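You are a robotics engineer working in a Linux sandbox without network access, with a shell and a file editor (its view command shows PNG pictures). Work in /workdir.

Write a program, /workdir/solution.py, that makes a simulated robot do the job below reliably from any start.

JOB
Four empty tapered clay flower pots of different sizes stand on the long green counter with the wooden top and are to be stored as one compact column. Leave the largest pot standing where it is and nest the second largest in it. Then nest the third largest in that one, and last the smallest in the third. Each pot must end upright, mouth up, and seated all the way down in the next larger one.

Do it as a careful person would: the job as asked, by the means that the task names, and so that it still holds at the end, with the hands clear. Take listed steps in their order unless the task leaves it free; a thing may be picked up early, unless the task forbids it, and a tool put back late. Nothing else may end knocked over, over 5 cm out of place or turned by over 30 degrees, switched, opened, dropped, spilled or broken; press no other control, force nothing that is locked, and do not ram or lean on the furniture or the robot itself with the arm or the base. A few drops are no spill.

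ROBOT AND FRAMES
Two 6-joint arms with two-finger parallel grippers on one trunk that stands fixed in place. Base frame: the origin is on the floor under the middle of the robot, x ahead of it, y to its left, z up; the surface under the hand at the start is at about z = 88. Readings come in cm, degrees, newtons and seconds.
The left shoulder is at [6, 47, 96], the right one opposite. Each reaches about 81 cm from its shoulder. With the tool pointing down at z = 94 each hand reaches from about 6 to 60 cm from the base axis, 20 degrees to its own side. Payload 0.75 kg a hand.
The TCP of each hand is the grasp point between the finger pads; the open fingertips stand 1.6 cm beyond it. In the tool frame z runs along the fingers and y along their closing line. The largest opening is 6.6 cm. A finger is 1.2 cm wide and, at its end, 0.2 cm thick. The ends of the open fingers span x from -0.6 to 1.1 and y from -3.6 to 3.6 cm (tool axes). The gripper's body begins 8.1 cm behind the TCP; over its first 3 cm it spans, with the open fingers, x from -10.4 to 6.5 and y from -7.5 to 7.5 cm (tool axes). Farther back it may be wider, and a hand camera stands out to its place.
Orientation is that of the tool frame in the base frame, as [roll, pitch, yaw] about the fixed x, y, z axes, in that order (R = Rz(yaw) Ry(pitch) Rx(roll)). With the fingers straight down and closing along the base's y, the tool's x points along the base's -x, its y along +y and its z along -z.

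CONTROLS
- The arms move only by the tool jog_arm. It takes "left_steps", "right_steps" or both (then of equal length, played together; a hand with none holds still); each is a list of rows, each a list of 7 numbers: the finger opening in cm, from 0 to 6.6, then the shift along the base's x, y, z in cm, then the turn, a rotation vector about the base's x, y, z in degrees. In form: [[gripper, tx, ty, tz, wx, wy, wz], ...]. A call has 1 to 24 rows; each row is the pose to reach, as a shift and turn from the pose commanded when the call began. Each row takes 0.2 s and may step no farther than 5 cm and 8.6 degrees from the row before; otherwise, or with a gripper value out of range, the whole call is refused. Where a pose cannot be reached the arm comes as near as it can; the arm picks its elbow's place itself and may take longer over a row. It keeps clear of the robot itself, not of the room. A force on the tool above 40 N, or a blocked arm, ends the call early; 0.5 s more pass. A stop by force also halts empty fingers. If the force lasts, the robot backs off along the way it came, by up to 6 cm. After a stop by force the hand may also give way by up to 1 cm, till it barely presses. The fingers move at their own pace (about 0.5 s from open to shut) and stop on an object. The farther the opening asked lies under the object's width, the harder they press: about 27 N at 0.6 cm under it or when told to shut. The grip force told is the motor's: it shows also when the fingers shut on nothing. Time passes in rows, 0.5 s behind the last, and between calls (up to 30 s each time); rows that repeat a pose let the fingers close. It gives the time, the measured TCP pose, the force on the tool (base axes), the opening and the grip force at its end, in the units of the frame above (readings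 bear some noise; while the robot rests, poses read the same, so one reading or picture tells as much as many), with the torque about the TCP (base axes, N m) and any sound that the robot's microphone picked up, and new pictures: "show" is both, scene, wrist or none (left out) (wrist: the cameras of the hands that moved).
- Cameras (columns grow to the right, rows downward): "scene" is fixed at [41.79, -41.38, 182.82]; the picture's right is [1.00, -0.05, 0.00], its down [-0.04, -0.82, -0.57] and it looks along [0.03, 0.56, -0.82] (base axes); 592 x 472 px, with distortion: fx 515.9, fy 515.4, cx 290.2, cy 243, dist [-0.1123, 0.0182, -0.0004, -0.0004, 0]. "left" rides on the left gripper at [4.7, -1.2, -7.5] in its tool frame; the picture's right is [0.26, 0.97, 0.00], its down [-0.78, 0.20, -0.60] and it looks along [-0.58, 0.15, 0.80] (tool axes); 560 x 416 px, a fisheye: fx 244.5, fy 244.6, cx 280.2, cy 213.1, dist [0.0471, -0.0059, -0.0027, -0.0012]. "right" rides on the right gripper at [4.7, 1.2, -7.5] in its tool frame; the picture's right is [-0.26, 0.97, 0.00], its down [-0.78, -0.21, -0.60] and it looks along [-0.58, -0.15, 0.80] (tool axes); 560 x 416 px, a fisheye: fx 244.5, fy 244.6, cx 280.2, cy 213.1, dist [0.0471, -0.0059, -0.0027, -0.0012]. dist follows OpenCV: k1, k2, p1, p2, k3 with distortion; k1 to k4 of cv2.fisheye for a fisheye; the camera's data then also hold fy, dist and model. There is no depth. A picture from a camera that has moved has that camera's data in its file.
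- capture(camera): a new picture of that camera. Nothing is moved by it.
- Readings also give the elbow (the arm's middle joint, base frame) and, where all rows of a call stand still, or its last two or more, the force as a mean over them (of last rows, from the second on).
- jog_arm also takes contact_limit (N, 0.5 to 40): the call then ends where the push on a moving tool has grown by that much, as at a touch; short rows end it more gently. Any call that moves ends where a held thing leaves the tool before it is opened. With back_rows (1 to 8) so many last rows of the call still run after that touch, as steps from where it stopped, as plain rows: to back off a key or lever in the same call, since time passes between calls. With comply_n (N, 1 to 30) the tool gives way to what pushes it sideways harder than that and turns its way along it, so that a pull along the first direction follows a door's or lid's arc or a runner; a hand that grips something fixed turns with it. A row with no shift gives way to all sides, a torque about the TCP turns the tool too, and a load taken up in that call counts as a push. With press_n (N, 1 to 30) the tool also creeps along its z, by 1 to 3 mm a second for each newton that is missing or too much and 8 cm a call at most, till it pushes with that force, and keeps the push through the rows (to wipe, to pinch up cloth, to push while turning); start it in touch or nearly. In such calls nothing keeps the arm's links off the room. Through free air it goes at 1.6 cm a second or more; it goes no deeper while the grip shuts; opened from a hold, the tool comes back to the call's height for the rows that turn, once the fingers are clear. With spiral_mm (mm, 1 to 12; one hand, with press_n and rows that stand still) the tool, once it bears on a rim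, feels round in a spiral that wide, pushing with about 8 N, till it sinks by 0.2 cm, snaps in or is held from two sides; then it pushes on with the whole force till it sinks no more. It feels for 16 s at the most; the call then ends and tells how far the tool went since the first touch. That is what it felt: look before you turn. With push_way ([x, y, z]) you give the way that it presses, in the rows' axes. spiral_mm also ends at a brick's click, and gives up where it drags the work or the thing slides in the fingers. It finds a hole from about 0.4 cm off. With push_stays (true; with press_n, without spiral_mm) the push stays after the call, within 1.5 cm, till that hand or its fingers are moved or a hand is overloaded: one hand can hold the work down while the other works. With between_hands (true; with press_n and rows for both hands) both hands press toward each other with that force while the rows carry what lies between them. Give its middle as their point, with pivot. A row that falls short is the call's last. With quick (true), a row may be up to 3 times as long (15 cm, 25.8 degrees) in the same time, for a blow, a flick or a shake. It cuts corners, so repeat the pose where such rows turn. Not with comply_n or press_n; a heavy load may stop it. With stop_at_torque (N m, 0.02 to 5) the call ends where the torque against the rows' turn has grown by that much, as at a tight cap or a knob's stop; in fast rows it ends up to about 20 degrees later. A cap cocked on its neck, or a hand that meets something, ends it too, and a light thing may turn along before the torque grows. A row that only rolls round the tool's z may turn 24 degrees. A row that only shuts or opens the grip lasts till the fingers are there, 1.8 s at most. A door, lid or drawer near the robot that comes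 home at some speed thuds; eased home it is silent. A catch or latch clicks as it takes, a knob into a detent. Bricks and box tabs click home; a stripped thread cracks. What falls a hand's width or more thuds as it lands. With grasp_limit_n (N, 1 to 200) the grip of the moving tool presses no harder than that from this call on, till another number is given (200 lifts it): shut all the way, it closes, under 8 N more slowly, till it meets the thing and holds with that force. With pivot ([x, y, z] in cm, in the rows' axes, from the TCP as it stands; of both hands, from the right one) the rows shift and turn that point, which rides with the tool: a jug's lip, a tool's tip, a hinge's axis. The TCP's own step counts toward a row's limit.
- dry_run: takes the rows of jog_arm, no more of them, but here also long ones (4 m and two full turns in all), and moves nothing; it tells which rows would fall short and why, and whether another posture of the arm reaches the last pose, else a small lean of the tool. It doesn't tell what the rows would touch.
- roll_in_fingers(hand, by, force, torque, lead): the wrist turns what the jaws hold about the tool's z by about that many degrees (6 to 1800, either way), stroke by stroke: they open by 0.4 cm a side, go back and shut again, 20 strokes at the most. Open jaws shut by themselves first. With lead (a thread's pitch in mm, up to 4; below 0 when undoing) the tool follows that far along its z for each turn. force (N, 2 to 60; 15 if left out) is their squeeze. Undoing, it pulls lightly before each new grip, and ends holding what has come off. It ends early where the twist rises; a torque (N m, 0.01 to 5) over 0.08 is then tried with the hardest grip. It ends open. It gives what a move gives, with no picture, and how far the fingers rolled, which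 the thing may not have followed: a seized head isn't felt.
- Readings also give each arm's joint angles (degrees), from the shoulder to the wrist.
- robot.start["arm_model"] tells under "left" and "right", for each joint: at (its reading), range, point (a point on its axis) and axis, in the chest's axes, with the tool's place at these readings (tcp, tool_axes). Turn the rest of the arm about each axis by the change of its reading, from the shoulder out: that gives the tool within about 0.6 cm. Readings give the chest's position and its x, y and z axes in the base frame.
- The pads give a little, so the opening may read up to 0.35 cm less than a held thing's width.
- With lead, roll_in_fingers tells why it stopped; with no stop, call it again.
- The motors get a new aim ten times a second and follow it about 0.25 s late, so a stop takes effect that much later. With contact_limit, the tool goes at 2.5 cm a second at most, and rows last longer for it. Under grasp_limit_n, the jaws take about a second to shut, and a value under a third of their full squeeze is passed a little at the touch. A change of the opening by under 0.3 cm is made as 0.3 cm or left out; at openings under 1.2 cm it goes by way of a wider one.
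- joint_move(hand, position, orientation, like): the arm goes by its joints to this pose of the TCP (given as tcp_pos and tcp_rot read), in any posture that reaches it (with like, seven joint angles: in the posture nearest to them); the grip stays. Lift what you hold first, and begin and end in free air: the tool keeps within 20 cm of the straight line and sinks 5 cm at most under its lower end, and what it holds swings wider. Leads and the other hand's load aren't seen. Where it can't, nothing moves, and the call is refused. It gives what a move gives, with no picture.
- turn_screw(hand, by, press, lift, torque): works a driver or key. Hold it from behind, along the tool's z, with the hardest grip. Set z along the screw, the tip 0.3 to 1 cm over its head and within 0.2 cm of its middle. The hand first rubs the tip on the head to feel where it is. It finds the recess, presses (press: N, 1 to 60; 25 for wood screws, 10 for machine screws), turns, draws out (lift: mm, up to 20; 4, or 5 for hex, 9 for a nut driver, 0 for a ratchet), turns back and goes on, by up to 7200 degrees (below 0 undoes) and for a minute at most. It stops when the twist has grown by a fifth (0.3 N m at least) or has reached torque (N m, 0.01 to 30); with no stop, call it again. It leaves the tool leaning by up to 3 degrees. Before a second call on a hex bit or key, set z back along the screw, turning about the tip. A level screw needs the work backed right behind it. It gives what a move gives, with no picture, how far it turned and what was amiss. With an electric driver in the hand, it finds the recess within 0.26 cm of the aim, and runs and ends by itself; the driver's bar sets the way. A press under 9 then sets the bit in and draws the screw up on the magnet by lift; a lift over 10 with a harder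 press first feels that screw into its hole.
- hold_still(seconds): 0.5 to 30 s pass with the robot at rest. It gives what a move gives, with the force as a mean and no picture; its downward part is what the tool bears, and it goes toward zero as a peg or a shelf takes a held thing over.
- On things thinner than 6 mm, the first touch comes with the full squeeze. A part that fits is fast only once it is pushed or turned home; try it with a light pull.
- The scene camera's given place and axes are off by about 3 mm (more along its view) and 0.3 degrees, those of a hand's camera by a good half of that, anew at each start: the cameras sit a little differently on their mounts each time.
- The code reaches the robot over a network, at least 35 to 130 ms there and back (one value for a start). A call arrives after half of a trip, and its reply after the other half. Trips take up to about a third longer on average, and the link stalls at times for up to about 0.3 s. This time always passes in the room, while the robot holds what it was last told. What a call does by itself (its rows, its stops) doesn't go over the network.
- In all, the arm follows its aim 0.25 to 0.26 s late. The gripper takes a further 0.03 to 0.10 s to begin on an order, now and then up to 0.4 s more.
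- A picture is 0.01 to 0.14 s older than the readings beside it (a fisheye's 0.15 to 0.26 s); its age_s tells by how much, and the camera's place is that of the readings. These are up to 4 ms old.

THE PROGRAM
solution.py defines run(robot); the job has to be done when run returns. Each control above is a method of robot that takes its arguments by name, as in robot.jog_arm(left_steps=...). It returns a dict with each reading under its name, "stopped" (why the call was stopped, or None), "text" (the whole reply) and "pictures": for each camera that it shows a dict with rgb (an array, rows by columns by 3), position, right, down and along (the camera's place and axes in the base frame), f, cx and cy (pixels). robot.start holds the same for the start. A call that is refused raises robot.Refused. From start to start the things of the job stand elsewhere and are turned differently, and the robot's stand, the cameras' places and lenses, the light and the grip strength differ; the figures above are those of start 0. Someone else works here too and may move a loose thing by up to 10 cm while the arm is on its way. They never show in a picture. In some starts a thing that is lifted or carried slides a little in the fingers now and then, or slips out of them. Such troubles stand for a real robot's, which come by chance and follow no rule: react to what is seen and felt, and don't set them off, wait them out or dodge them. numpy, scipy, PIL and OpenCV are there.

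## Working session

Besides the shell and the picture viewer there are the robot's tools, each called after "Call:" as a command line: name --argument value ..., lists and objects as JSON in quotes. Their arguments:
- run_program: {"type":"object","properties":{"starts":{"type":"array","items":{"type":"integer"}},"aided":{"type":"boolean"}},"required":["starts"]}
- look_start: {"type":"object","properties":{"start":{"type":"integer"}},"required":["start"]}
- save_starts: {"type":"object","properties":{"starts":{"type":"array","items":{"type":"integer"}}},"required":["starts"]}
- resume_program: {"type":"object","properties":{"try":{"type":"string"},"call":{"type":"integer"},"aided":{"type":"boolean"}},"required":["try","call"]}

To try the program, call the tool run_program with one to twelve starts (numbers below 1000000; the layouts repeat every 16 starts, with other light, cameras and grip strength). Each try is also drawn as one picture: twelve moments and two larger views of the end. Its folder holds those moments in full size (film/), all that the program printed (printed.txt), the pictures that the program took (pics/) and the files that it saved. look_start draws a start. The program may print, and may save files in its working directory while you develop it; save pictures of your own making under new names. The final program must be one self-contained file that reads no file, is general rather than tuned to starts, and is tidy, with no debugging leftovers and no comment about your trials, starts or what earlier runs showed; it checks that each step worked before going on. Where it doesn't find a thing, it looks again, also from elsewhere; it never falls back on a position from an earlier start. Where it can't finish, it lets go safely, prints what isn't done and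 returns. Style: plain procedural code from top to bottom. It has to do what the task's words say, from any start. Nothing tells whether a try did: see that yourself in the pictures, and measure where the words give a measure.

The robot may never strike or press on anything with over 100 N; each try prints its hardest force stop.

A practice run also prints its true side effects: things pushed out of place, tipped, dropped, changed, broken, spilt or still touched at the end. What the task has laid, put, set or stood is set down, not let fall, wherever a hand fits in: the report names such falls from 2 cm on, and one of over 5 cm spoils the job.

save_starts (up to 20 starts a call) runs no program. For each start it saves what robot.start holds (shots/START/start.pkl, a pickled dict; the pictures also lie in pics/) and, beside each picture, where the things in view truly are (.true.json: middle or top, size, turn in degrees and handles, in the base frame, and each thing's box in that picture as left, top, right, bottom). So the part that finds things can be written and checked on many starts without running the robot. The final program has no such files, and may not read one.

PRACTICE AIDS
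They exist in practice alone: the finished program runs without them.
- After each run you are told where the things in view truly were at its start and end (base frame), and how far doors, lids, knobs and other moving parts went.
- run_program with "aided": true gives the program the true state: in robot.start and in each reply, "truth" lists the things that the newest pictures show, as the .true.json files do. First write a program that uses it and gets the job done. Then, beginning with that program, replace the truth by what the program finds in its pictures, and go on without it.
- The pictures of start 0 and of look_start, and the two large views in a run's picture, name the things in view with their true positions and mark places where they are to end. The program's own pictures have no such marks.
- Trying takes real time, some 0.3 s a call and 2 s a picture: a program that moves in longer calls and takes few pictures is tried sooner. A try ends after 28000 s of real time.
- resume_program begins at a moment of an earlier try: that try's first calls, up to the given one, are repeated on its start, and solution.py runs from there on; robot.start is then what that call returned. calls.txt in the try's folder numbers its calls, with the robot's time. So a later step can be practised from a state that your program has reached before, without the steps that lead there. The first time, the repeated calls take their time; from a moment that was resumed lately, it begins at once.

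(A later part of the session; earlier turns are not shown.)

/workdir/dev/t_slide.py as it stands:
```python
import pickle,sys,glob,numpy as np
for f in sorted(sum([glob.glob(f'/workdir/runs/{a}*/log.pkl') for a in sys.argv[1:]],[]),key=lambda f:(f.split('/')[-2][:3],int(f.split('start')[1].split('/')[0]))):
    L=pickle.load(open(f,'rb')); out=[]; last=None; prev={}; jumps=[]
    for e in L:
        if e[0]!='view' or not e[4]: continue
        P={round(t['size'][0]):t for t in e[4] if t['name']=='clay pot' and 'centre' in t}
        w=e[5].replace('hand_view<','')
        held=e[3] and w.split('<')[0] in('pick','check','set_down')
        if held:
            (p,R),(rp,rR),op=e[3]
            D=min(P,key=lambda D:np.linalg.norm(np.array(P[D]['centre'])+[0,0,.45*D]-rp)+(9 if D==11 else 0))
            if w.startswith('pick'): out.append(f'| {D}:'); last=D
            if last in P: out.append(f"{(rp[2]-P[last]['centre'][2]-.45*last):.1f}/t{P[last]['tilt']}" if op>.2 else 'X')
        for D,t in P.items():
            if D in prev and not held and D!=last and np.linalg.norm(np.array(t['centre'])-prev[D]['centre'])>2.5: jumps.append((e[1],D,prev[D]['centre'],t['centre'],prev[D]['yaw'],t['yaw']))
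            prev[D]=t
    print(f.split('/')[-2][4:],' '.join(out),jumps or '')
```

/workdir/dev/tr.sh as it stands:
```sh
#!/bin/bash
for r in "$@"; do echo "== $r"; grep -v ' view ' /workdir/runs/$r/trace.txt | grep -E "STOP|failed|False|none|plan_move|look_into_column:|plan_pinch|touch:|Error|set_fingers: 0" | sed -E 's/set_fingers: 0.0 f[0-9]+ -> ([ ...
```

Call:
run_program --starts '[25,27,28,29,30,31,32,33,34,35,37,39]' --aided true

```text
start 25: the program ran to its end; ended at 265 s after 170 calls; force stops 0; side effects: none; picture: runs/032_start25/film.png
truly, at the start (base frame, cm): clay pot middle [28.4, 22.9, 92.0], turned -5.0 degrees; clay pot middle [59.9, -18.3, 91.1], turned 87.0 degrees; clay pot top [28.4, 22.9, 88.5], turned -5.0 degrees; clay pot middle [36.5, -1.6, 90.7], turned 126.0 degrees; clay pot top [59.9, -18.3, 88.5], turned 87.0 degrees; clay pot middle [54.0, 6.4, 92.9], turned -35.0 degrees; coffee mill crank middle [65.5, -13.8, 109.5], turned to 0.0 degrees (shut 0.0, open 360.0)
truly, at the end (base frame, cm): clay pot middle [53.7, 7.2, 92.9], turned -40.0 degrees; clay pot top [53.7, 7.2, 88.5], turned -40.0 degrees; clay pot middle [53.7, 7.2, 92.6], turned 140.0 degrees; clay pot top [53.7, 7.1, 89.4], turned -40.0 degrees; clay pot middle [53.7, 7.2, 94.0], turned 140.0 degrees; clay pot top [53.7, 7.2, 89.9], turned 140.0 degrees; kettle lid middle [55.1, -48.5, 109.5], turned to -0.0 degrees (shut 0.0, open 82.0); slice of bread middle [32.4, -58.0, 88.7]; kettle switch middle [45.3, -53.7, 91.8], turned to 0.0 degrees (shut 0.0, open 14.0); kettle middle [55.0, -51.3, 99.4], turned -90.0 degrees; slice of bread middle [32.4, -73.0, 88.7]; kettle base middle [55.0, -48.2, 89.1], turned -90.0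 degrees
truly, parts that move: coffee mill crank turns from 0 (shut) to 360 (open) degrees: 0 at the start, 0 to 0 on the way, 0 at the end; Bouchons drawer slides from 0 (shut) to 409 (open) mm: 0 at the start, 0 to 0 on the way, 0 at the end; kettle lid turns from 0 (shut) to 82 (open) degrees: -0 at the start, -0 to -0 on the way, -0 at the end; kettle switch turns from 0 (shut) to 14 (open) degrees: 0 at the start, 0 to 0 on the way, 0 at the end; Bougies drawer slides from 0 (shut) to 409 (open) mm: 0 at the start, 0 to 0 on the way, 0 at the end

start 27: the program ran to its end; ended at 201 s after 117 calls; force stops 0; side effects: none; picture: runs/032_start27/film.png
truly, at the start (base frame, cm): clay pot middle [34.3, 8.6, 92.0], turned 1.0 degrees; clay pot middle [55.6, -20.2, 91.1], turned 134.0 degrees; clay pot top [34.3, 8.6, 88.5], turned 1.0 degrees; clay pot middle [35.7, -8.3, 90.7], turned 39.0 degrees; clay pot top [55.6, -20.2, 88.5], turned 134.0 degrees; batter jug middle [41.9, 54.8, 93.0], turned 30.0 degrees; clay pot middle [52.9, 2.9, 92.9], turned 11.0 degrees
truly, at the end (base frame, cm): clay pot middle [52.5, 3.3, 92.9], turned 1.0 degrees; clay pot top [52.5, 3.3, 88.5], turned 1.0 degrees; clay pot middle [52.5, 3.3, 92.6], turned -179.0 degrees; clay pot top [52.5, 3.3, 89.4], turned 1.0 degrees; clay pot middle [52.5, 3.3, 94.0], turned 46.0 degrees; clay pot top [52.5, 3.3, 89.9], turned -179.0 degrees; slice of bread middle [37.4, -63.0, 88.7]; kettle lid middle [60.1, -53.5, 109.5], turned to -0.0 degrees (shut 0.0, open 82.0); kettle switch middle [50.3, -58.7, 91.8], turned to 0.0 degrees (shut 0.0, open 14.0); kettle middle [60.0, -56.3, 99.4], turned -90.0 degrees; kettle base middle [60.0, -53.2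, 89.1], turned -90.0 degrees; slice of bread middle [37.4, -78.0, 88.7]
truly, parts that move: coffee mill crank turns from 0 (shut) to 360 (open) degrees: 0 at the start, 0 to 0 on the way, 0 at the end; kettle lid turns from 0 (shut) to 82 (open) degrees: -0 at the start, -0 to -0 on the way, -0 at the end; kettle switch turns from 0 (shut) to 14 (open) degrees: 0 at the start, 0 to 0 on the way, 0 at the end; Bougies drawer slides from 0 (shut) to 409 (open) mm: 0 at the start, 0 to 0 on the way, 0 at the end; Bouchons drawer slides from 0 (shut) to 409 (open) mm: 0 at the start, 0 to 0 on the way, 0 at the end; Moules drawer slides from 0 (shut) to 409 (open) mm: 0 at the start, 0 to 0 on the way, 0 at the end

start 28: the program ran to its end; ended at 213 s after 130 calls; force stops 0; side effects: none; picture: runs/032_start28/film.png
truly, at the start (base frame, cm): clay pot middle [29.8, 20.4, 92.0], turned 89.0 degrees; clay pot middle [49.5, -16.7, 91.1], turned -134.0 degrees; clay pot top [29.8, 20.4, 88.5], turned 89.0 degrees; clay pot middle [28.7, -6.3, 90.7], turned -138.0 degrees; clay pot top [49.5, -16.7, 88.5], turned -134.0 degrees; clay pot middle [45.0, 6.1, 92.9], turned 110.0 degrees; coffee mill crank middle [65.5, -23.8, 109.5], turned to 0.0 degrees (shut 0.0, open 360.0)
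truly, at the end (base frame, cm): clay pot middle [45.9, 6.1, 92.9], turned 74.0 degrees; clay pot top [45.9, 6.1, 88.5], turned 119.0 degrees; clay pot middle [45.9, 6.1, 92.6], turned -106.0 degrees; clay pot top [45.8, 6.1, 89.4], turned 74.0 degrees; clay pot middle [45.9, 6.1, 93.9], turned -106.0 degrees; clay pot top [45.9, 6.1, 89.9], turned -106.0 degrees; batter jug middle [36.9, 49.8, 93.0], turned 30.0 degrees; kettle lid middle [55.1, -58.5, 109.5], turned to -0.0 degrees (shut 0.0, open 82.0); kettle switch middle [45.3, -63.7, 91.8], turned to 0.0 degrees (shut 0.0, open 14.0); slice of bread middle [32.4, -68.0, 88.7]; kettle middle [55.0, -61.3, 99.4], turned -90.0 degrees; kettle base middle [55.0, -58.2, 89.1], turned -90.0 degrees; waffle iron lid middle [47.8, 77.0, 98.0], turned to -0.0 degrees (shut 0.0, open 105.0); cream jug middle [62.6, 42.6, 94.0], turned 10.0 degrees; slice of bread middle [32.4, -83.0, 88.7]; coffee mill crank middle [65.5, -23.8, 109.5], turned to 0.0 degrees (shut 0.0, open 360.0)
truly, parts that move: coffee mill crank turns from 0 (shut) to 360 (open) degrees: 0 at the start, 0 to 0 on the way, 0 at the end; waffle iron lid turns from 0 (shut) to 105 (open) degrees: -0 at the start, -0 to -0 on the way, -0 at the end; Bougies drawer slides from 0 (shut) to 409 (open) mm: 0 at the start, 0 to 0 on the way, 0 at the end; kettle lid turns from 0 (shut) to 82 (open) degrees: -0 at the start, -0 to -0 on the way, -0 at the end; Bouchons drawer slides from 0 (shut) to 409 (open) mm: 0 at the start, 0 to 0 on the way, 0 at the end; Serviettes drawer slides from 0 (shut) to 409 (open) mm: 0 at the start, 0 to 0 on the way, 0 at the end; kettle switch turns from 0 (shut) to 14 (open) degrees: 0 at the start, 0 to 0 on the way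, 0 at the end; Moules drawer slides from 0 (shut) to 409 (open) mm: 0 at the start, 0 to 0 on the way, 0 at the end

start 29: the program ran to its end; ended at 179 s after 119 calls; force stops 0; side effects: none; picture: runs/032_start29/film.png
truly, at the start (base frame, cm): clay pot middle [29.4, 4.8, 92.0], turned 1.0 degrees; clay pot middle [56.4, -30.0, 91.1], turned 97.0 degrees; clay pot top [29.4, 4.8, 88.5], turned 1.0 degrees; clay pot middle [39.9, -38.2, 90.7], turned -70.0 degrees; clay pot top [56.4, -30.0, 88.5], turned 97.0 degrees; waffle iron lid middle [47.8, 57.0, 98.0], turned to -0.0 degrees (shut 0.0, open 105.0); batter jug middle [36.9, 29.8, 93.0], turned 30.0 degrees; waffle iron middle [49.5, 57.0, 92.7], turned -90.0 degrees; clay pot middle [48.3, -14.5, 92.9], turned 15.0 degrees; coffee mill crank middle [65.5, -43.8, 109.5], turned to 0.0 degrees (shut 0.0, open 360.0)
truly, at the end (base frame, cm): clay pot middle [48.5, -14.0, 92.9], turned -24.0 degrees; clay pot top [48.5, -14.0, 88.5], turned 20.0 degrees; clay pot middle [48.5, -14.0, 92.6], turned 111.0 degrees; clay pot top [48.5, -14.0, 89.4], turned -24.0 degrees; clay pot middle [48.5, -14.0, 94.0], turned -69.0 degrees; clay pot top [48.5, -14.0, 89.9], turned 111.0 degrees; waffle iron lid middle [47.8, 57.0, 98.0], turned to -0.0 degrees (shut 0.0, open 105.0); batter jug middle [36.9, 29.8, 93.0], turned 30.0 degrees; waffle iron middle [49.5, 57.0, 92.7], turned -90.0 degrees; coffee mill crank middle [65.5, -43.8, 109.5], turned to 0.0 degrees (shut 0.0, open 360.0); kettle lid middle [55.1, -78.5, 109.5], turned to -0.0 degrees (shut 0.0, open 82.0); Bougies drawer middle [49.2, -45.0, 75.6], slid to 0.0 (shut 0.0, open 40.9); clay pot middle [48.5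, -14.0, 92.9], turned 20.0 degrees
truly, parts that move: waffle iron lid turns from 0 (shut) to 105 (open) degrees: -0 at the start, -0 to -0 on the way, -0 at the end; coffee mill crank turns from 0 (shut) to 360 (open) degrees: 0 at the start, 0 to 0 on the way, 0 at the end; Bougies drawer slides from 0 (shut) to 409 (open) mm: 0 at the start, 0 to 0 on the way, 0 at the end; Bouchons drawer slides from 0 (shut) to 409 (open) mm: 0 at the start, 0 to 0 on the way, 0 at the end; Serviettes drawer slides from 0 (shut) to 409 (open) mm: 0 at the start, 0 to 0 on the way, 0 at the end; waffle iron switch turns from 0 (shut) to 48 (open) degrees: 0 at the start, 0 to 0 on the way, 0 at the end; kettle lid turns from 0 (shut) to 82 (open) degrees: -0 at the start, -0 to -0 on the way, -0 at the end

start 30: the program ran to its end; ended at 378 s after 197 calls; force stops 0; side effects: none; picture: runs/032_start30/film.png
truly, at the start (base frame, cm): clay pot middle [43.5, 9.3, 92.0], turned 173.0 degrees; clay pot middle [54.1, -21.8, 91.1], turned 129.0 degrees; clay pot top [43.5, 9.3, 88.5], turned 173.0 degrees; clay pot middle [29.8, -22.5, 90.7], turned 175.0 degrees; clay pot top [54.1, -21.8, 88.5], turned 129.0 degrees; batter jug middle [36.9, 49.8, 93.0], turned 30.0 degrees; clay pot middle [48.0, -4.6, 92.9], turned 90.0 degrees; coffee mill crank middle [65.5, -23.8, 109.5], turned to 0.0 degrees (shut 0.0, open 360.0); waffle iron lid middle [47.8, 77.0, 98.0], turned to -0.0 degrees (shut 0.0, open 105.0); cream jug middle [62.6, 42.6, 94.0], turned 10.0 degrees; waffle iron middle [49.5, 77.0, 92.7], turned -90.0 degrees
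truly, at the end (base frame, cm): clay pot middle [49.0, -5.1, 92.9], turned -133.0 degrees; clay pot top [49.0, -5.1, 88.5], turned 92.0 degrees; clay pot middle [49.0, -5.1, 92.6], turned -178.0 degrees; clay pot top [49.0, -5.1, 89.4], turned -133.0 degrees; clay pot middle [49.0, -5.0, 94.0], turned -178.0 degrees; clay pot top [49.0, -5.1, 89.9], turned -178.0 degrees; batter jug middle [36.9, 49.8, 93.0], turned 30.0 degrees; kettle lid middle [55.1, -58.5, 109.5], turned to -0.0 degrees (shut 0.0, open 82.0); kettle switch middle [45.3, -63.7, 91.8], turned to 0.0 degrees (shut 0.0, open 14.0); slice of bread middle [32.4, -68.0, 88.7]; kettle middle [55.0, -61.3, 99.4], turned -90.0 degrees; kettle base middle [55.0, -58.2, 89.1], turned -90.0 degrees; cream jug middle [62.6, 42.6, 94.0], turned 10.0 degrees; slice of bread middle [32.4, -83.0, 88.7]; coffee mill crank middle [65.5, -23.8, 109.5], turned to 0.0 degrees (shut 0.0, open 360.0)
truly, parts that move: coffee mill crank turns from 0 (shut) to 360 (open) degrees: 0 at the start, 0 to 0 on the way, 0 at the end; waffle iron lid turns from 0 (shut) to 105 (open) degrees: -0 at the start, -0 to -0 on the way, -0 at the end; kettle lid turns from 0 (shut) to 82 (open) degrees: -0 at the start, -0 to -0 on the way, -0 at the end; Bougies drawer slides from 0 (shut) to 409 (open) mm: 0 at the start, 0 to 0 on the way, 0 at the end; kettle switch turns from 0 (shut) to 14 (open) degrees: 0 at the start, 0 to 0 on the way, 0 at the end; Bouchons drawer slides from 0 (shut) to 409 (open) mm: 0 at the start, 0 to 0 on the way, 0 at the end; Moules drawer slides from 0 (shut) to 409 (open) mm: 0 at the start, 0 to 0 on the way, 0 at the end

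start 31: the program ran to its end; ended at 219 s after 143 calls; force stops 0; side effects: none; picture: runs/032_start31/film.png
truly, at the start (base frame, cm): clay pot middle [32.3, 6.8, 92.0], turned 70.0 degrees; clay pot top [45.5, -12.3, 88.5], turned -23.0 degrees; clay pot middle [68.2, -17.5, 91.1], turned -28.0 degrees; clay pot top [32.3, 6.8, 88.5], turned 70.0 degrees; clay pot middle [32.6, -18.0, 90.7], turned 6.0 degrees; clay pot top [68.2, -17.5, 88.5], turned -28.0 degrees; batter jug middle [36.9, 39.8, 93.0], turned 30.0 degrees; clay pot middle [45.5, -12.3, 92.9], turned -23.0 degrees; waffle iron lid middle [47.8, 67.0, 98.0], turned to -0.0 degrees (shut 0.0, open 105.0); waffle iron middle [49.5, 67.0, 92.7], turned -90.0 degrees; coffee mill crank middle [65.5, -33.8, 109.5], turned to 0.0 degrees (shut 0.0, open 360.0); cream jug middle [62.6, 32.6, 94.0], turned 10.0 degrees
truly, at the end (base frame, cm): clay pot middle [45.5, -12.1, 92.9], turned 72.0 degrees; clay pot top [45.5, -12.1, 88.5], turned -18.0 degrees; clay pot middle [45.5, -12.1, 92.6], turned -18.0 degrees; clay pot top [45.5, -12.1, 89.4], turned 72.0 degrees; clay pot middle [45.5, -12.1, 94.0], turned 27.0 degrees; clay pot top [45.5, -12.1, 89.9], turned -18.0 degrees; batter jug middle [36.9, 39.8, 93.0], turned 30.0 degrees; waffle iron lid middle [47.8, 67.0, 98.0], turned to -0.0 degrees (shut 0.0, open 105.0); kettle lid middle [55.1, -68.5, 109.5], turned to -0.0 degrees (shut 0.0, open 82.0); waffle iron middle [49.5, 67.0, 92.7], turned -90.0 degrees; kettle switch middle [45.3, -73.7, 91.8], turned to 0.0 degrees (shut 0.0, open 14.0); kettle middle [55.0, -71.3, 99.4], turned -90.0 degrees; slice of bread middle [32.4, -78.0, 88.7]; coffee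 mill crank middle [65.5, -33.8, 109.5], turned to 0.0 degrees (shut 0.0, open 360.0); kettle base middle [55.0, -68.2, 89.1], turned -90.0 degrees; cream jug middle [62.6, 32.6, 94.0], turned 10.0 degrees
truly, parts that move: waffle iron lid turns from 0 (shut) to 105 (open) degrees: -0 at the start, -0 to -0 on the way, -0 at the end; coffee mill crank turns from 0 (shut) to 360 (open) degrees: 0 at the start, 0 to 0 on the way, 0 at the end; kettle lid turns from 0 (shut) to 82 (open) degrees: -0 at the start, -0 to -0 on the way, -0 at the end; kettle switch turns from 0 (shut) to 14 (open) degrees: 0 at the start, 0 to 0 on the way, 0 at the end; Bougies drawer slides from 0 (shut) to 409 (open) mm: 0 at the start, 0 to 0 on the way, 0 at the end; Bouchons drawer slides from 0 (shut) to 409 (open) mm: 0 at the start, 0 to 0 on the way, 0 at the end; Serviettes drawer slides from 0 (shut) to 409 (open) mm: 0 at the start, 0 to 0 on the way, 0 at the end; Moules drawer slides from 0 (shut) to 409 (open) mm: 0 at the start, 0 to 0 on the way, 0 at the end

start 32: the program ran to its end; ended at 251 s after 147 calls; force stops 0; side effects: none; picture: runs/032_start32/film.png
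truly, at the start (base frame, cm): clay pot middle [38.8, 6.1, 92.0], turned 137.0 degrees; clay pot middle [67.5, -15.3, 91.1], turned -100.0 degrees; clay pot top [38.8, 6.1, 88.5], turned 137.0 degrees; clay pot middle [43.6, -11.6, 90.7], turned -49.0 degrees; clay pot top [67.5, -15.3, 88.5], turned -100.0 degrees; clay pot middle [58.9, 3.8, 92.9], turned 113.0 degrees; coffee mill crank middle [70.5, -18.8, 109.5], turned to 0.0 degrees (shut 0.0, open 360.0)
truly, at the end (base frame, cm): clay pot middle [58.8, 3.4, 92.9], turned 102.0 degrees; clay pot top [58.8, 3.4, 88.5], turned 103.0 degrees; clay pot middle [58.8, 3.4, 92.6], turned -78.0 degrees; clay pot top [58.8, 3.4, 89.4], turned 102.0 degrees; clay pot middle [58.8, 3.4, 93.9], turned -33.0 degrees; clay pot top [58.8, 3.4, 89.9], turned -78.0 degrees; slice of bread middle [37.4, -63.0, 88.7]; kettle lid middle [60.1, -53.5, 109.5], turned to -0.0 degrees (shut 0.0, open 82.0); kettle switch middle [50.3, -58.7, 91.8], turned to 0.0 degrees (shut 0.0, open 14.0); kettle middle [60.0, -56.3, 99.4], turned -90.0 degrees; kettle base middle [60.0, -53.2, 89.1], turned -90.0 degrees; slice of bread middle [37.4, -78.0, 88.7]
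truly, parts that move: coffee mill crank turns from 0 (shut) to 360 (open) degrees: 0 at the start, 0 to 0 on the way, 0 at the end; kettle lid turns from 0 (shut) to 82 (open) degrees: -0 at the start, -0 to -0 on the way, -0 at the end; Bougies drawer slides from 0 (shut) to 409 (open) mm: 0 at the start, 0 to 0 on the way, 0 at the end; kettle switch turns from 0 (shut) to 14 (open) degrees: 0 at the start, 0 to 0 on the way, 0 at the end; Bouchons drawer slides from 0 (shut) to 409 (open) mm: 0 at the start, 0 to 0 on the way, 0 at the end; Moules drawer slides from 0 (shut) to 409 (open) mm: 0 at the start, 0 to 0 on the way, 0 at the end

start 33: the program ran to its end; ended at 353 s after 219 calls; force stops 0; side effects: none; picture: runs/032_start33/film.png
truly, at the start (base frame, cm): clay pot middle [29.2, -0.5, 92.0], turned 57.0 degrees; clay pot top [50.3, -6.0, 88.5], turned 122.0 degrees; clay pot middle [55.9, -26.6, 91.1], turned -19.0 degrees; clay pot top [29.2, -0.5, 88.5], turned 57.0 degrees; clay pot middle [36.6, -26.7, 90.7], turned 53.0 degrees; clay pot top [55.9, -26.6, 88.5], turned -19.0 degrees; batter jug middle [36.9, 39.8, 93.0], turned 30.0 degrees; waffle iron lid middle [47.8, 67.0, 98.0], turned to -0.0 degrees (shut 0.0, open 105.0); coffee mill crank middle [65.5, -33.8, 109.5], turned to 0.0 degrees (shut 0.0, open 360.0); waffle iron middle [49.5, 67.0, 92.7], turned -90.0 degrees; clay pot middle [50.3, -6.0, 92.9], turned 122.0 degrees; cream jug middle [62.6, 32.6, 94.0], turned 10.0 degrees
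truly, at the end (base frame, cm): clay pot middle [49.7, -5.7, 92.9], turned 32.0 degrees; clay pot top [49.7, -5.7, 88.5], turned 122.0 degrees; clay pot middle [49.7, -5.7, 92.6], turned -58.0 degrees; clay pot top [49.7, -5.7, 89.4], turned 32.0 degrees; clay pot middle [49.7, -5.7, 94.0], turned 77.0 degrees; clay pot top [49.7, -5.7, 89.9], turned -58.0 degrees; kettle lid middle [55.1, -68.5, 109.5], turned to -0.0 degrees (shut 0.0, open 82.0); kettle switch middle [45.3, -73.7, 91.8], turned to 0.0 degrees (shut 0.0, open 14.0); kettle middle [55.0, -71.3, 99.4], turned -90.0 degrees; slice of bread middle [32.4, -78.0, 88.7]; coffee mill crank middle [65.5, -33.8, 109.5], turned to 0.0 degrees (shut 0.0, open 360.0); kettle base middle [55.0, -68.2, 89.1], turned -90.0 degrees; cream jug middle [62.6, 32.6, 94.0], turned 10.0 degrees
truly, parts that move: waffle iron lid turns from 0 (shut) to 105 (open) degrees: -0 at the start, -0 to -0 on the way, -0 at the end; coffee mill crank turns from 0 (shut) to 360 (open) degrees: 0 at the start, 0 to 0 on the way, 0 at the end; Bougies drawer slides from 0 (shut) to 409 (open) mm: 0 at the start, 0 to 0 on the way, 0 at the end; kettle lid turns from 0 (shut) to 82 (open) degrees: -0 at the start, -0 to -0 on the way, -0 at the end; Bouchons drawer slides from 0 (shut) to 409 (open) mm: 0 at the start, 0 to 0 on the way, 0 at the end; kettle switch turns from 0 (shut) to 14 (open) degrees: 0 at the start, 0 to 0 on the way, 0 at the end; Moules drawer slides from 0 (shut) to 409 (open) mm: 0 at the start, 0 to 0 on the way, 0 at the end; waffle iron switch turns from 0 (shut) to 48 (open) degrees: 0 at the start, 0 to 0 on the way, 0 at the end

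start 34: the program ran to its end; ended at 240 s after 153 calls; force stops 0; side effects: none; picture: runs/032_start34/film.png
truly, at the start (base frame, cm): clay pot middle [34.2, 8.9, 92.0], turned 96.0 degrees; clay pot middle [65.6, -35.4, 91.1], turned -61.0 degrees; clay pot top [34.2, 8.9, 88.5], turned 96.0 degrees; clay pot middle [47.5, -32.4, 90.7], turned 107.0 degrees; clay pot top [65.6, -35.4, 88.5], turned -61.0 degrees; batter jug middle [41.9, 39.8, 93.0], turned 30.0 degrees; waffle iron lid middle [52.8, 67.0, 98.0], turned to -0.0 degrees (shut 0.0, open 105.0); clay pot middle [53.8, -7.7, 92.9], turned 18.0 degrees; waffle iron middle [54.5, 67.0, 92.7], turned -90.0 degrees; coffee mill crank middle [70.6, -33.8, 109.5], turned to 0.0 degrees (shut 0.0, open 360.0)
truly, at the end (base frame, cm): clay pot middle [53.4, -7.8, 92.9], turned 107.0 degrees; clay pot top [53.4, -7.8, 88.5], turned 17.0 degrees; clay pot middle [53.4, -7.8, 92.6], turned -73.0 degrees; clay pot top [53.4, -7.8, 89.4], turned 107.0 degrees; clay pot middle [53.4, -7.7, 94.0], turned 107.0 degrees; clay pot top [53.4, -7.8, 89.9], turned -73.0 degrees; batter jug middle [41.9, 39.8, 93.0], turned 30.0 degrees; waffle iron lid middle [52.8, 67.0, 98.0], turned to -0.0 degrees (shut 0.0, open 105.0); kettle lid middle [60.1, -68.5, 109.5], turned to -0.0 degrees (shut 0.0, open 82.0); waffle iron middle [54.5, 67.0, 92.7], turned -90.0 degrees; slice of bread middle [37.4, -78.0, 88.7]; kettle switch middle [50.4, -73.7, 91.8], turned to 0.0 degrees (shut 0.0, open 14.0); kettle middle [60.0, -71.3, 99.4], turned -90.0 degrees; coffee mill crank middle [70.6, -33.8, 109.5], turned to 0.0 degrees (shut 0.0, open 360.0)
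truly, parts that move: waffle iron lid turns from 0 (shut) to 105 (open) degrees: -0 at the start, -0 to -0 on the way, -0 at the end; coffee mill crank turns from 0 (shut) to 360 (open) degrees: 0 at the start, 0 to 0 on the way, 0 at the end; Bougies drawer slides from 0 (shut) to 409 (open) mm: 0 at the start, 0 to 0 on the way, 0 at the end; Bouchons drawer slides from 0 (shut) to 409 (open) mm: 0 at the start, 0 to 0 on the way, 0 at the end; Moules drawer slides from 0 (shut) to 409 (open) mm: 0 at the start, 0 to 0 on the way, 0 at the end; Serviettes drawer slides from 0 (shut) to 409 (open) mm: 0 at the start, 0 to 0 on the way, 0 at the end; waffle iron switch turns from 0 (shut) to 48 (open) degrees: 0 at the start, 0 to 0 on the way, 0 at the end; kettle lid turns from 0 (shut) to 82 (open) degrees: -0 at the start, -0 to -0 on the way, -0 at the end

start 35: the program ran to its end; ended at 207 s after 131 calls; force stops 0; side effects: none; picture: runs/032_start35/film.png
truly, at the start (base frame, cm): clay pot middle [33.1, 22.0, 92.0], turned 67.0 degrees; clay pot middle [58.7, -25.7, 91.1], turned -40.0 degrees; clay pot top [33.1, 22.0, 88.5], turned 67.0 degrees; clay pot middle [32.8, -5.9, 90.7], turned -20.0 degrees; clay pot top [58.7, -25.7, 88.5], turned -40.0 degrees; clay pot middle [48.1, -1.5, 92.9], turned -179.0 degrees; coffee mill crank middle [65.6, -23.8, 109.5], turned to 0.0 degrees (shut 0.0, open 360.0)
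truly, at the end (base frame, cm): clay pot middle [48.0, -2.1, 92.9], turned 48.0 degrees; clay pot top [48.0, -2.1, 88.5], turned -177.0 degrees; clay pot middle [48.0, -2.1, 92.6], turned -42.0 degrees; clay pot top [48.0, -2.1, 89.4], turned 48.0 degrees; clay pot middle [48.0, -2.1, 93.9], turned 3.0 degrees; clay pot top [48.0, -2.1, 89.9], turned -42.0 degrees; kettle lid middle [55.1, -58.5, 109.5], turned to -0.0 degrees (shut 0.0, open 82.0); kettle switch middle [45.4, -63.7, 91.8], turned to 0.0 degrees (shut 0.0, open 14.0); slice of bread middle [32.4, -68.0, 88.7]; kettle middle [55.0, -61.3, 99.4], turned -90.0 degrees; kettle base middle [55.0, -58.2, 89.1], turned -90.0 degrees; cream jug middle [62.6, 42.6, 94.0], turned 10.0 degrees; slice of bread middle [32.4, -83.0, 88.7]; coffee mill crank middle [65.6, -23.8, 109.5], turned to 0.0 degrees (shut 0.0, open 360.0)
truly, parts that move: coffee mill crank turns from 0 (shut) to 360 (open) degrees: 0 at the start, 0 to 0 on the way, 0 at the end; waffle iron lid turns from 0 (shut) to 105 (open) degrees: -0 at the start, -0 to -0 on the way, -0 at the end; kettle lid turns from 0 (shut) to 82 (open) degrees: -0 at the start, -0 to -0 on the way, -0 at the end; Bougies drawer slides from 0 (shut) to 409 (open) mm: 0 at the start, 0 to 0 on the way, 0 at the end; Moules drawer slides from 0 (shut) to 409 (open) mm: 0 at the start, 0 to 0 on the way, 0 at the end; Bouchons drawer slides from 0 (shut) to 409 (open) mm: 0 at the start, 0 to 0 on the way, 0 at the end; Serviettes drawer slides from 0 (shut) to 409 (open) mm: 0 at the start, 0 to 0 on the way, 0 at the end; kettle switch turns from 0 (shut) to 14 (open) degrees: 0 at the start, 0 to 0 on the way, 0 at the end

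start 37: the program ran to its end; ended at 223 s after 140 calls; force stops 0; side effects: none; picture: runs/032_start37/film.png
truly, at the start (base frame, cm): clay pot middle [36.6, 15.0, 92.0], turned 40.0 degrees; clay pot middle [57.0, -12.5, 91.1], turned 159.0 degrees; clay pot top [36.6, 15.0, 88.5], turned 40.0 degrees; clay pot middle [38.8, -5.9, 90.7], turned 25.0 degrees; clay pot top [57.0, -12.5, 88.5], turned 159.0 degrees; clay pot middle [54.9, 0.4, 92.9], turned -89.0 degrees; coffee mill crank middle [70.5, -18.8, 109.5], turned to 0.0 degrees (shut 0.0, open 360.0)
truly, at the end (base frame, cm): clay pot middle [54.3, 0.7, 92.9], turned 6.0 degrees; clay pot top [54.3, 0.7, 88.5], turned -84.0 degrees; clay pot middle [54.3, 0.7, 92.6], turned 141.0 degrees; clay pot top [54.3, 0.7, 89.4], turned 6.0 degrees; clay pot middle [54.3, 0.6, 94.0], turned 6.0 degrees; clay pot top [54.3, 0.6, 89.9], turned 141.0 degrees; slice of bread middle [37.4, -63.0, 88.7]; kettle lid middle [60.1, -53.5, 109.5], turned to -0.0 degrees (shut 0.0, open 82.0); kettle switch middle [50.3, -58.7, 91.8], turned to 0.0 degrees (shut 0.0, open 14.0); kettle middle [60.0, -56.3, 99.4], turned -90.0 degrees; slice of bread middle [37.4, -78.0, 88.7]; kettle base middle [60.0, -53.2, 89.1], turned -90.0 degrees
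truly, parts that move: coffee mill crank turns from 0 (shut) to 360 (open) degrees: 0 at the start, 0 to 0 on the way, 0 at the end; kettle lid turns from 0 (shut) to 82 (open) degrees: -0 at the start, -0 to -0 on the way, -0 at the end; Bougies drawer slides from 0 (shut) to 409 (open) mm: 0 at the start, 0 to 0 on the way, 0 at the end; kettle switch turns from 0 (shut) to 14 (open) degrees: 0 at the start, 0 to 0 on the way, 0 at the end; Moules drawer slides from 0 (shut) to 409 (open) mm: 0 at the start, 0 to 0 on the way, 0 at the end; Bouchons drawer slides from 0 (shut) to 409 (open) mm: 0 at the start, 0 to 0 on the way, 0 at the end

start 39: the program ran to its end; ended at 272 s after 186 calls; force stops 0; side effects: none; picture: runs/032_start39/film.png
truly, at the start (base frame, cm): clay pot middle [37.6, -3.9, 92.0], turned -115.0 degrees; clay pot middle [63.9, -33.9, 91.1], turned -96.0 degrees; clay pot top [37.6, -3.9, 88.5], turned -115.0 degrees; clay pot middle [36.1, -21.4, 90.7], turned -45.0 degrees; clay pot top [63.9, -33.9, 88.5], turned -96.0 degrees; batter jug middle [41.9, 39.8, 93.0], turned 30.0 degrees; waffle iron lid middle [52.8, 67.0, 98.0], turned to -0.0 degrees (shut 0.0, open 105.0); clay pot middle [50.7, -10.3, 92.9], turned 92.0 degrees; waffle iron middle [54.5, 67.0, 92.7], turned -90.0 degrees
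truly, at the end (base frame, cm): clay pot middle [50.8, -10.9, 92.9], turned -87.0 degrees; clay pot top [50.8, -10.9, 88.5], turned 93.0 degrees; clay pot middle [50.8, -11.0, 92.6], turned -87.0 degrees; clay pot top [50.8, -10.9, 89.4], turned -87.0 degrees; clay pot middle [50.8, -11.0, 94.0], turned -42.0 degrees; clay pot top [50.8, -11.0, 89.9], turned -87.0 degrees; batter jug middle [41.9, 39.8, 93.0], turned 30.0 degrees; waffle iron lid middle [52.8, 67.0, 98.0], turned to -0.0 degrees (shut 0.0, open 105.0); kettle lid middle [60.1, -68.5, 109.5], turned to -0.0 degrees (shut 0.0, open 82.0); waffle iron middle [54.5, 67.0, 92.7], turned -90.0 degrees; slice of bread middle [37.4, -78.0, 88.7]; kettle switch middle [50.3, -73.7, 91.8], turned to 0.0 degrees (shut 0.0, open 14.0); kettle middle [60.0, -71.3, 99.4], turned -90.0 degrees; coffee mill crank middle [70.5, -33.8, 109.5], turned to 0.0 degrees (shut 0.0, open 360.0)
truly, parts that move: waffle iron lid turns from 0 (shut) to 105 (open) degrees: -0 at the start, -0 to -0 on the way, -0 at the end; coffee mill crank turns from 0 (shut) to 360 (open) degrees: 0 at the start, 0 to 0 on the way, 0 at the end; Bougies drawer slides from 0 (shut) to 409 (open) mm: 0 at the start, 0 to 0 on the way, 0 at the end; Moules drawer slides from 0 (shut) to 409 (open) mm: 0 at the start, 0 to 0 on the way, 0 at the end; Bouchons drawer slides from 0 (shut) to 409 (open) mm: 0 at the start, 0 to 0 on the way, 0 at the end; waffle iron switch turns from 0 (shut) to 48 (open) degrees: 0 at the start, 0 to 0 on the way, 0 at the end; kettle lid turns from 0 (shut) to 82 (open) degrees: -0 at the start, -0 to -0 on the way, -0 at the end; kettle switch turns from 0 (shut) to 14 (open) degrees: 0 at the start, 0 to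 0 on the way, 0 at the end
```

```bash
cd /workdir; python dev/sm.py 032
```

```text
032_start25 L9 9:92.9 7:92.6 6:94.0 col 0.9cm -5deg pinches 10 moves 5 {'slip': 1, 'followF': 1, 'travelF': 1} 
032_start27 L11 9:92.9 7:92.6 6:94.0 col 0.6cm -10deg pinches 5 moves 3  
032_start28 L12 9:92.9 7:92.6 6:93.9 col 0.9cm 9deg pinches 8 moves 3  
032_start29 L13 9:92.9 7:92.6 6:94.0 col 0.5cm 5deg pinches 7 moves 3  
032_start30 L14 9:92.9 7:92.6 6:94.0 col 1.1cm 2deg pinches 6 moves 3 {'sightF': 1} 
032_start31 L15 9:92.9 7:92.6 6:94.0 col 0.2cm 5deg pinches 7 moves 5 {'slip': 1, 'followF': 1, 'travelF': 1, 'pinchF': 1} 
032_start32 L0 9:92.9 7:92.6 6:93.9 col 0.4cm -10deg pinches 7 moves 4  
032_start33 L1 9:92.9 7:92.6 6:94.0 col 0.7cm 0deg pinches 11 moves 6 {'slip': 1, 'followF': 1, 'travelF': 1} 
032_start34 L2 9:92.9 7:92.6 6:94.0 col 0.4cm -1deg pinches 10 moves 4 {'sightF': 1} 
032_start35 L3 9:92.9 7:92.6 6:93.9 col 0.6cm 2deg pinches 7 moves 3  
032_start37 L5 9:92.9 7:92.6 6:94.0 col 0.7cm 5deg pinches 8 moves 3  
032_start39 L7 9:92.9 7:92.6 6:94.0 col 0.6cm 1deg pinches 13 moves 5 {'slip': 2, 'followF': 2, 'travelF': 2} 
```

```bash
cd /workdir; python dev/t_slide.py 032 | cut -c1-220; for s in 30 34; do echo == $s; grep -n -B3 -A2 "sight: False" runs/032_start$s/trace.txt | cut -c1-190; done; grep -E "find_pots|find_mill|plan_move" runs/032_start30/trace.txt | cut -c1-120
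```

```text
start25 | 9: 0.9/t1 0.2/t8 1.0/t11 1.0/t6 1.2/t0 | 7: 0.1/t2 -0.0/t1 | 7: 0.9/t1 X | 7: 0.6/t1 1.5/t3 1.0/t10 1.1/t4 1.1/t2 | 6: 1.0/t1 0.5/t7 0.6/t10 0.6/t5 0.8/t0 
start27 | 9: 1.5/t1 1.7/t7 1.5/t11 1.5/t5 1.5/t1 | 7: 1.4/t0 0.7/t9 0.8/t11 0.9/t5 1.0/t1 | 6: 1.8/t2 1.8/t7 1.7/t12 1.7/t5 1.7/t1 
start28 | 9: 0.7/t0 0.7/t4 0.6/t10 0.8/t4 0.8/t0 | 7: 1.0/t0 1.1/t4 1.2/t11 1.3/t5 1.2/t1 | 6: 1.3/t1 1.1/t6 1.1/t11 1.2/t5 1.3/t1 
start29 | 9: 0.4/t1 0.4/t5 0.4/t11 0.5/t5 0.4/t1 | 7: 0.9/t0 0.9/t4 0.7/t11 0.8/t5 0.9/t2 | 6: 0.8/t1 0.7/t5 0.6/t10 0.8/t5 0.9/t1 
start30 | 9: 0.5/t1 0.5/t5 0.2/t12 0.3/t6 0.4/t2 | 7: 0.5/t1 0.6/t4 0.3/t11 0.5/t4 0.6/t1 | 6: 0.6/t1 0.6/t4 0.5/t11 0.6/t4 0.7/t0 
start31 | 9: 1.4/t1 1.3/t4 1.3/t9 1.4/t4 1.5/t2 | 7: 1.1/t1 X | 7: 0.9/t2 0.5/t6 0.5/t10 1.1/t3 1.3/t3 | 6: 1.4/t1 1.4/t3 1.6/t10 1.6/t4 1.6/t2 
start32 | 9: 0.5/t5 0.4/t5 -0.0/t12 0.2/t6 0.4/t0 | 7: -0.1/t4 0.1/t1 | 7: 0.5/t2 0.6/t6 0.4/t13 0.5/t6 0.5/t1 | 6: 0.4/t2 0.5/t6 0.3/t13 0.5/t7 0.5/t3 
start33 | 9: 0.8/t1 1.1/t5 0.9/t11 0.9/t5 0.9/t1 | 7: 1.1/t1 X | 7: -2.3/t77 -2.3/t74 | 7: -1.6/t76 0.6/t2 | 7: 1.0/t0 1.5/t4 1.2/t10 1.3/t4 1.9/t3 | 6: 1.1/t0 1.2/t5 1.1/t10 1.1/t4 1.2/t0 
start34 | 9: 0.4/t1 0.4/t5 0.4/t11 0.6/t5 0.6/t1 | 7: -0.2/t8 0.5/t3 | 7: 0.9/t1 0.8/t5 0.7/t11 0.8/t5 0.9/t1 | 6: 0.8/t0 0.7/t5 0.5/t11 0.7/t4 0.7/t0 
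start35 | 9: 1.3/t1 1.6/t5 1.1/t10 1.3/t5 1.3/t1 | 7: 1.5/t2 1.5/t5 1.5/t11 1.5/t5 1.4/t1 | 6: 1.2/t0 2.1/t4 2.3/t8 2.2/t3 2.1/t1 
start37 | 9: 0.6/t1 1.1/t3 0.5/t11 0.8/t6 0.9/t1 | 7: 1.2/t1 1.0/t7 0.9/t11 1.0/t6 1.1/t1 | 6: 1.0/t1 1.4/t3 1.1/t13 1.2/t6 1.3/t2 
start39 | 9: 0.8/t0 0.9/t4 0.9/t10 0.8/t4 0.7/t3 | 7: 0.9/t0 X | 7: 1.1/t2 X | 7: 0.8/t0 0.9/t6 0.8/t11 0.8/t5 0.9/t1 | 6: 0.9/t1 1.0/t5 0.8/t11 0.8/t4 0.9/t2 
== 30
40-     fit 11 sight<check<lower_into_column at [48.82 -4.59 97.64] d [0.08 1.30 0.23] ax [-0.6 0.5] m 0.88 n 59 0.0s
41-#41 view 72 hand_view<check<lower_into_column tcp [50.4 -0.6 108.6] open 0.43  11:[48.3 -4.8 92.9]t0y80 9:[48.4 -4.5 104.3]t12y168 7:[54.1 -21.8 91.1]t0y129 6:[29.8 -22.5 90.7]t0y175
42-     fit 11 sight<check<lower_into_column at [48.22 -4.69 97.52] d [-0.54 -0.16 -0.07] ax [0.4 0.3] m 0.61 n 9 0.1s
43:#41 sight: False
44-#43 view 76 hand_view<check<lower_into_column tcp [50.8 -0.7 104.3] open 0.43  11:[48.3 -4.8 92.9]t0y80 9:[48.6 -4.3 100.0]t6y168 7:[54.1 -21.8 91.1]t0y129 6:[29.8 -22.5 90.7]t0y175
45-     fit 11 sight<check<lower_into_column at [48.64 -5.02 97.35] d [-0.11 -0.48 -0.24] ax [0.4 -1.7] m 0.84 n 23 0.1s
== 34
49-     fit 11 sight<check<lower_into_column at [53.73 -8.22 97.17] d [0.12 -0.01 -0.74] ax [0.8 -0.9] m 0.80 n 49 0.1s
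50-#51 view 88 hand_view<check<lower_into_column tcp [55.5 -12.1 108.7] open 0.42  11:[53.3 -7.7 92.9]t0y17 9:[53.3 -8.2 104.2]t11y108 7:[65.6 -35.4 91.1]t0y-61 6:[47.5 -32.4 90.7]t0y107
51-     fit 11 sight<check<lower_into_column at [53.96 -7.71 97.22] d [0.14 0.61 0.01] ax [-0.4 0.5] m 0.56 n 16 0.1s
52:#51 sight: False
53-#54 view 94 hand_view<check<lower_into_column tcp [56.1 -11.6 104.3] open 0.42  11:[53.3 -7.7 92.9]t0y17 9:[53.5 -8.0 99.7]t5y108 7:[65.6 -35.4 91.1]t0y-61 6:[47.5 -32.4 90.7]t0y107
54-     fit 11 sight<check<lower_into_column at [53.82 -7.32 96.87] d [0.00 1.00 -0.34] ax [-0.4 -0.7] m 0.85 n 23 0.1s
#1 find_pots: 6:[30.7 -22.6]1.34 7:[55.1 -22.1]1.08 9:[44.3 9.1]1.06 11:[48.9 -4.8]1.05
#4 find_mill: [71.1 -21.3 -0.2 3.5 -2.7] 0.59
#18 plan_move: 9.0 left t45 s1 o3.0 c17 h-42>-33 nest True goal [48.7 -5.9 98.4]
#108 plan_move: 7.0 right t24 s1 o3.0 c9 h30>57 nest True goal [49.5 -5.8 97.0]
#147 plan_move: 6.0 right t24 s1 o3.0 c9 h48>57 nest True goal [49.5 -5.7 95.7]
```

```bash
cd /workdir; for s in 25 31 33 39; do echo == $s; grep -E -A12 "left the tool" runs/032_start$s/trace.txt | grep -E "STOP|view|find_pots|plan_move" | sed -E 's/STOP.*tool;.*/SLIP/; s/11:\[[^]]*\]t[0-9]+y-?[0-9]+//' | cut -c1-170; done; bash dev/tr.sh 032_start31
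```

```text
== 25
#94 SLIP
#95 view 169 hand_view<check<lower_into_column tcp [41.2 15.4 97.3] open 0.0   9:[53.7 7.0 92.9]t0y-39 7:[41.8 17.6 91.1]t0y89 6:[36.5 -1.6 90.7]t0y126
#98 view 173 scene_view<search<nest    9:[53.7 7.0 92.9]t0y-39 7:[41.8 17.6 91.1]t0y89 6:[36.5 -1.6 90.7]t0y126
#98 find_pots: 6:[36.6 -1.2]1.22 11:[53.7 7.5]1.15 7:[41.8 18.1]1.00
#98 plan_move: 7.0 left t33 s1 o3.0 c12 h-36>-18 nest True goal [54.2 6.5 97.4]
#101 view 177 hand_view<close_in<pinch tcp [37.7 25.2 100.9] open 2.99   9:[53.7 7.0 92.9]t0y-39 7:[41.8 17.6 91.1]t0y89 6:[36.5 -1.6 90.7]t0y126
#103 view 181 hand_view<close_in<pinch tcp [44.0 19.9 97.9] open 2.99   9:[53.7 7.0 92.9]t0y-39 7:[41.8 17.6 91.1]t0y89 6:[36.5 -1.6 90.7]t0y126
== 31
#75 SLIP
#76 view 135 hand_view<check<lower_into_column tcp [57.3 -20.6 98.6] open 0.0   9:[45.6 -12.0 92.9]t1y71 7:[62.2 -17.4 91.1]t0y-29 6:[32.6 -18.0 90.7]t0y6
#79 view 139 scene_view<search<nest    9:[45.6 -12.0 92.9]t1y71 7:[62.2 -17.4 91.1]t0y-29 6:[32.6 -18.0 90.7]t0y6
#79 find_pots: 6:[31.1 -16.9]1.20 11:[46.2 -13.1]1.07 7:[62.9 -18.8]0.87
#79 plan_move: 7.0 right t36 s-1 o3.0 c14 h-12>3 nest True goal [45.2 -12.2 97.7]
#82 view 143 hand_view<close_in<pinch tcp [54.8 -20.7 100.2] open 3.01   9:[45.6 -12.0 92.9]t1y71 7:[62.2 -17.4 91.1]t0y-29 6:[32.6 -18.0 90.7]t0y6
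#84 view 147 hand_view<close_in<pinch tcp [60.7 -20.9 98.0] open 3.01   9:[45.6 -12.0 92.9]t1y71 7:[62.2 -17.4 91.1]t0y-29 6:[32.6 -18.0 90.7]t0y6
== 33
#81 SLIP
#82 view 147 hand_view<check<lower_into_column tcp [47.2 -14.8 107.7] open 0.0   9:[49.7 -5.7 92.9]t0y32 7:[51.0 -15.1 90.8]t78y-91 6:[36.6 -26.7 90.7]t0y53
#85 view 151 scene_view<search<nest    9:[49.7 -5.7 92.9]t0y32 7:[51.1 -15.1 90.8]t78y-93 6:[36.6 -26.7 90.7]t0y53
#85 find_pots: 6:[36.8 -26.5]1.31 11:[49.9 -5.5]1.13
#88 view 156 scene_view<search<nest   9:[49.7 -5.7 92.9]t0y32 7:[51.1 -15.1 90.8]t78y-93 6:[36.6 -26.7 90.7]t0y53
#88 find_pots: 6:[36.7 -26.5]1.31 11:[49.9 -5.5]1.14
#91 view 160 hand_view<look_from<search tcp [30.1 -24.9 117.8] open 6.58   9:[49.7 -5.7 92.9]t0y32 7:[51.1 -15.1 90.8]t78y-93 6:[36.6 -26.7 90.7]t0y53
#91 find_pots: 6:[36.8 -26.5]1.29 11:[50.1 -5.9]0.97 7L-27:[51.7 -15.5]0.89
#91 plan_move: 7.0 right t90 s-0 o6.6 c29 h51>43 nest False goal [36.2 4.1 91.5]
== 39
#88 SLIP
#89 view 157 hand_view<check<lower_into_column tcp [52.3 -25.7 98.1] open 0.0   9:[50.8 -10.9 92.9]t0y-87 7:[57.6 -28.0 91.1]t0y-94 6:[36.1 -21.4 90.7]t0y-45
#92 view 161 scene_view<search<nest    9:[50.8 -10.9 92.9]t0y-87 7:[57.6 -28.0 91.1]t0y-94 6:[36.1 -21.4 90.7]t0y-45
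#92 find_pots: 6:[36.2 -20.5]1.29 7:[57.5 -26.9]1.19 11:[50.8 -10.1]1.12
#92 plan_move: 7.0 right t21 s-1 o3.0 c8 h6>24 nest True goal [51.1 -10.9 97.4]
#95 view 165 hand_view<close_in<pinch tcp [50.6 -30.8 100.2] open 3.0   9:[50.8 -10.9 92.9]t0y-87 7:[57.6 -28.0 91.1]t0y-94 6:[36.1 -21.4 90.7]t0y-45
#97 view 169 hand_view<close_in<pinch tcp [58.0 -31.5 98.4] open 3.0   9:[50.8 -10.9 92.9]t0y-87 7:[57.6 -28.0 91.1]t0y-94 6:[36.1 -21.4 90.7]t0y-45
#109 SLIP
#110 view 194 hand_view<check<lower_into_column tcp [47.3 -25.7 101.0] open 0.0   9:[50.8 -10.9 92.9]t0y-87 7:[50.7 -28.5 91.1]t0y-103 6:[36.1 -21.4 90.7]t0y-45
#113 view 198 scene_view<search<nest    9:[50.8 -10.9 92.9]t0y-87 7:[50.7 -28.5 91.1]t0y-103 6:[36.1 -21.4 90.7]t0y-45
#113 find_pots: 6:[36.2 -20.5]1.32 11:[50.8 -10.1]1.06 7:[50.8 -27.5]0.86
#113 plan_move: 7.0 right t21 s-1 o3.0 c7 h18>24 nest True goal [51.1 -10.9 97.4]
#116 view 202 hand_view<close_in<pinch tcp [45.0 -32.7 100.7] open 3.0   9:[50.8 -10.9 92.9]t0y-87 7:[50.7 -28.5 91.1]t0y-103 6:[36.1 -21.4 90.7]t0y-45
#119 view 208 hand_view<close_in<pinch tcp [52.0 -31.7 98.8] open 3.0   9:[50.8 -10.9 92.9]t0y-87 7:[50.7 -28.5 91.1]t0y-103 6:[36.1 -21.4 90.7]t0y-45
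== 032_start31
#10 plan_pinch: right c7 t21 h48
w0.45@48 w0.42@48 
#25 plan_move: 9.0 right t27 s-1 o3.0 c10 h42>48 nest True goal [45.3 -12.4 99.2]
w0.38@42 
#45 touch: miss [0.0 0.1 -0.3] F [10 6 0] lower_into_column
#50 look_into_column: 9.0 -1.02 true [0.1 0.0 -0.9] col [45.5 -12.0]y-19 t1 dyaw 0
#50 plan_move: 7.0 right t45 s1 o3.0 c17 h36>48 nest True goal [45.2 -12.2 97.7]
#53 close_in: False
#54 pinch: False
#54 pick: False
#54 plan_move: 7.0 right t48 s1 o3.0 c23 h30>48 nest True goal [45.2 -12.2 97.7]
w0.38@30 
#75 STOP stopped in row 6 (right hand): the held thing left the tool; the commanded pose is now the measured one | stopped in row 6 (right hand): the 
#75 reach: failed miss [15.9 0.8 -8.7] travel<carry
#75 travel: failed
#78 follow: False
#79 plan_move: 7.0 right t36 s-1 o3.0 c14 h-12>3 nest True goal [45.2 -12.2 97.7]
w0.45@-12 
#104 touch: miss [-0.1 0.0 -0.2] F [2 2 -1] lower_into_column
#109 look_into_column: 7.0 -1.35 true [0.0 0.0 -2.1] col [45.5 -12.1]y-18 t1 dyaw 0
#109 plan_move: 6.0 right t21 s-1 o3.0 c7 h48>48 nest True goal [45.4 -12.0 96.6]
w0.66@48 w0.38@34 
#135 touch: miss [0.0 0.1 -0.0] F [7 4 0] lower_into_column
#140 look_into_column: 6.0 0.90 true [0.0 0.0 -1.2] col [45.5 -12.1]y-18 t1 dyaw 0
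```

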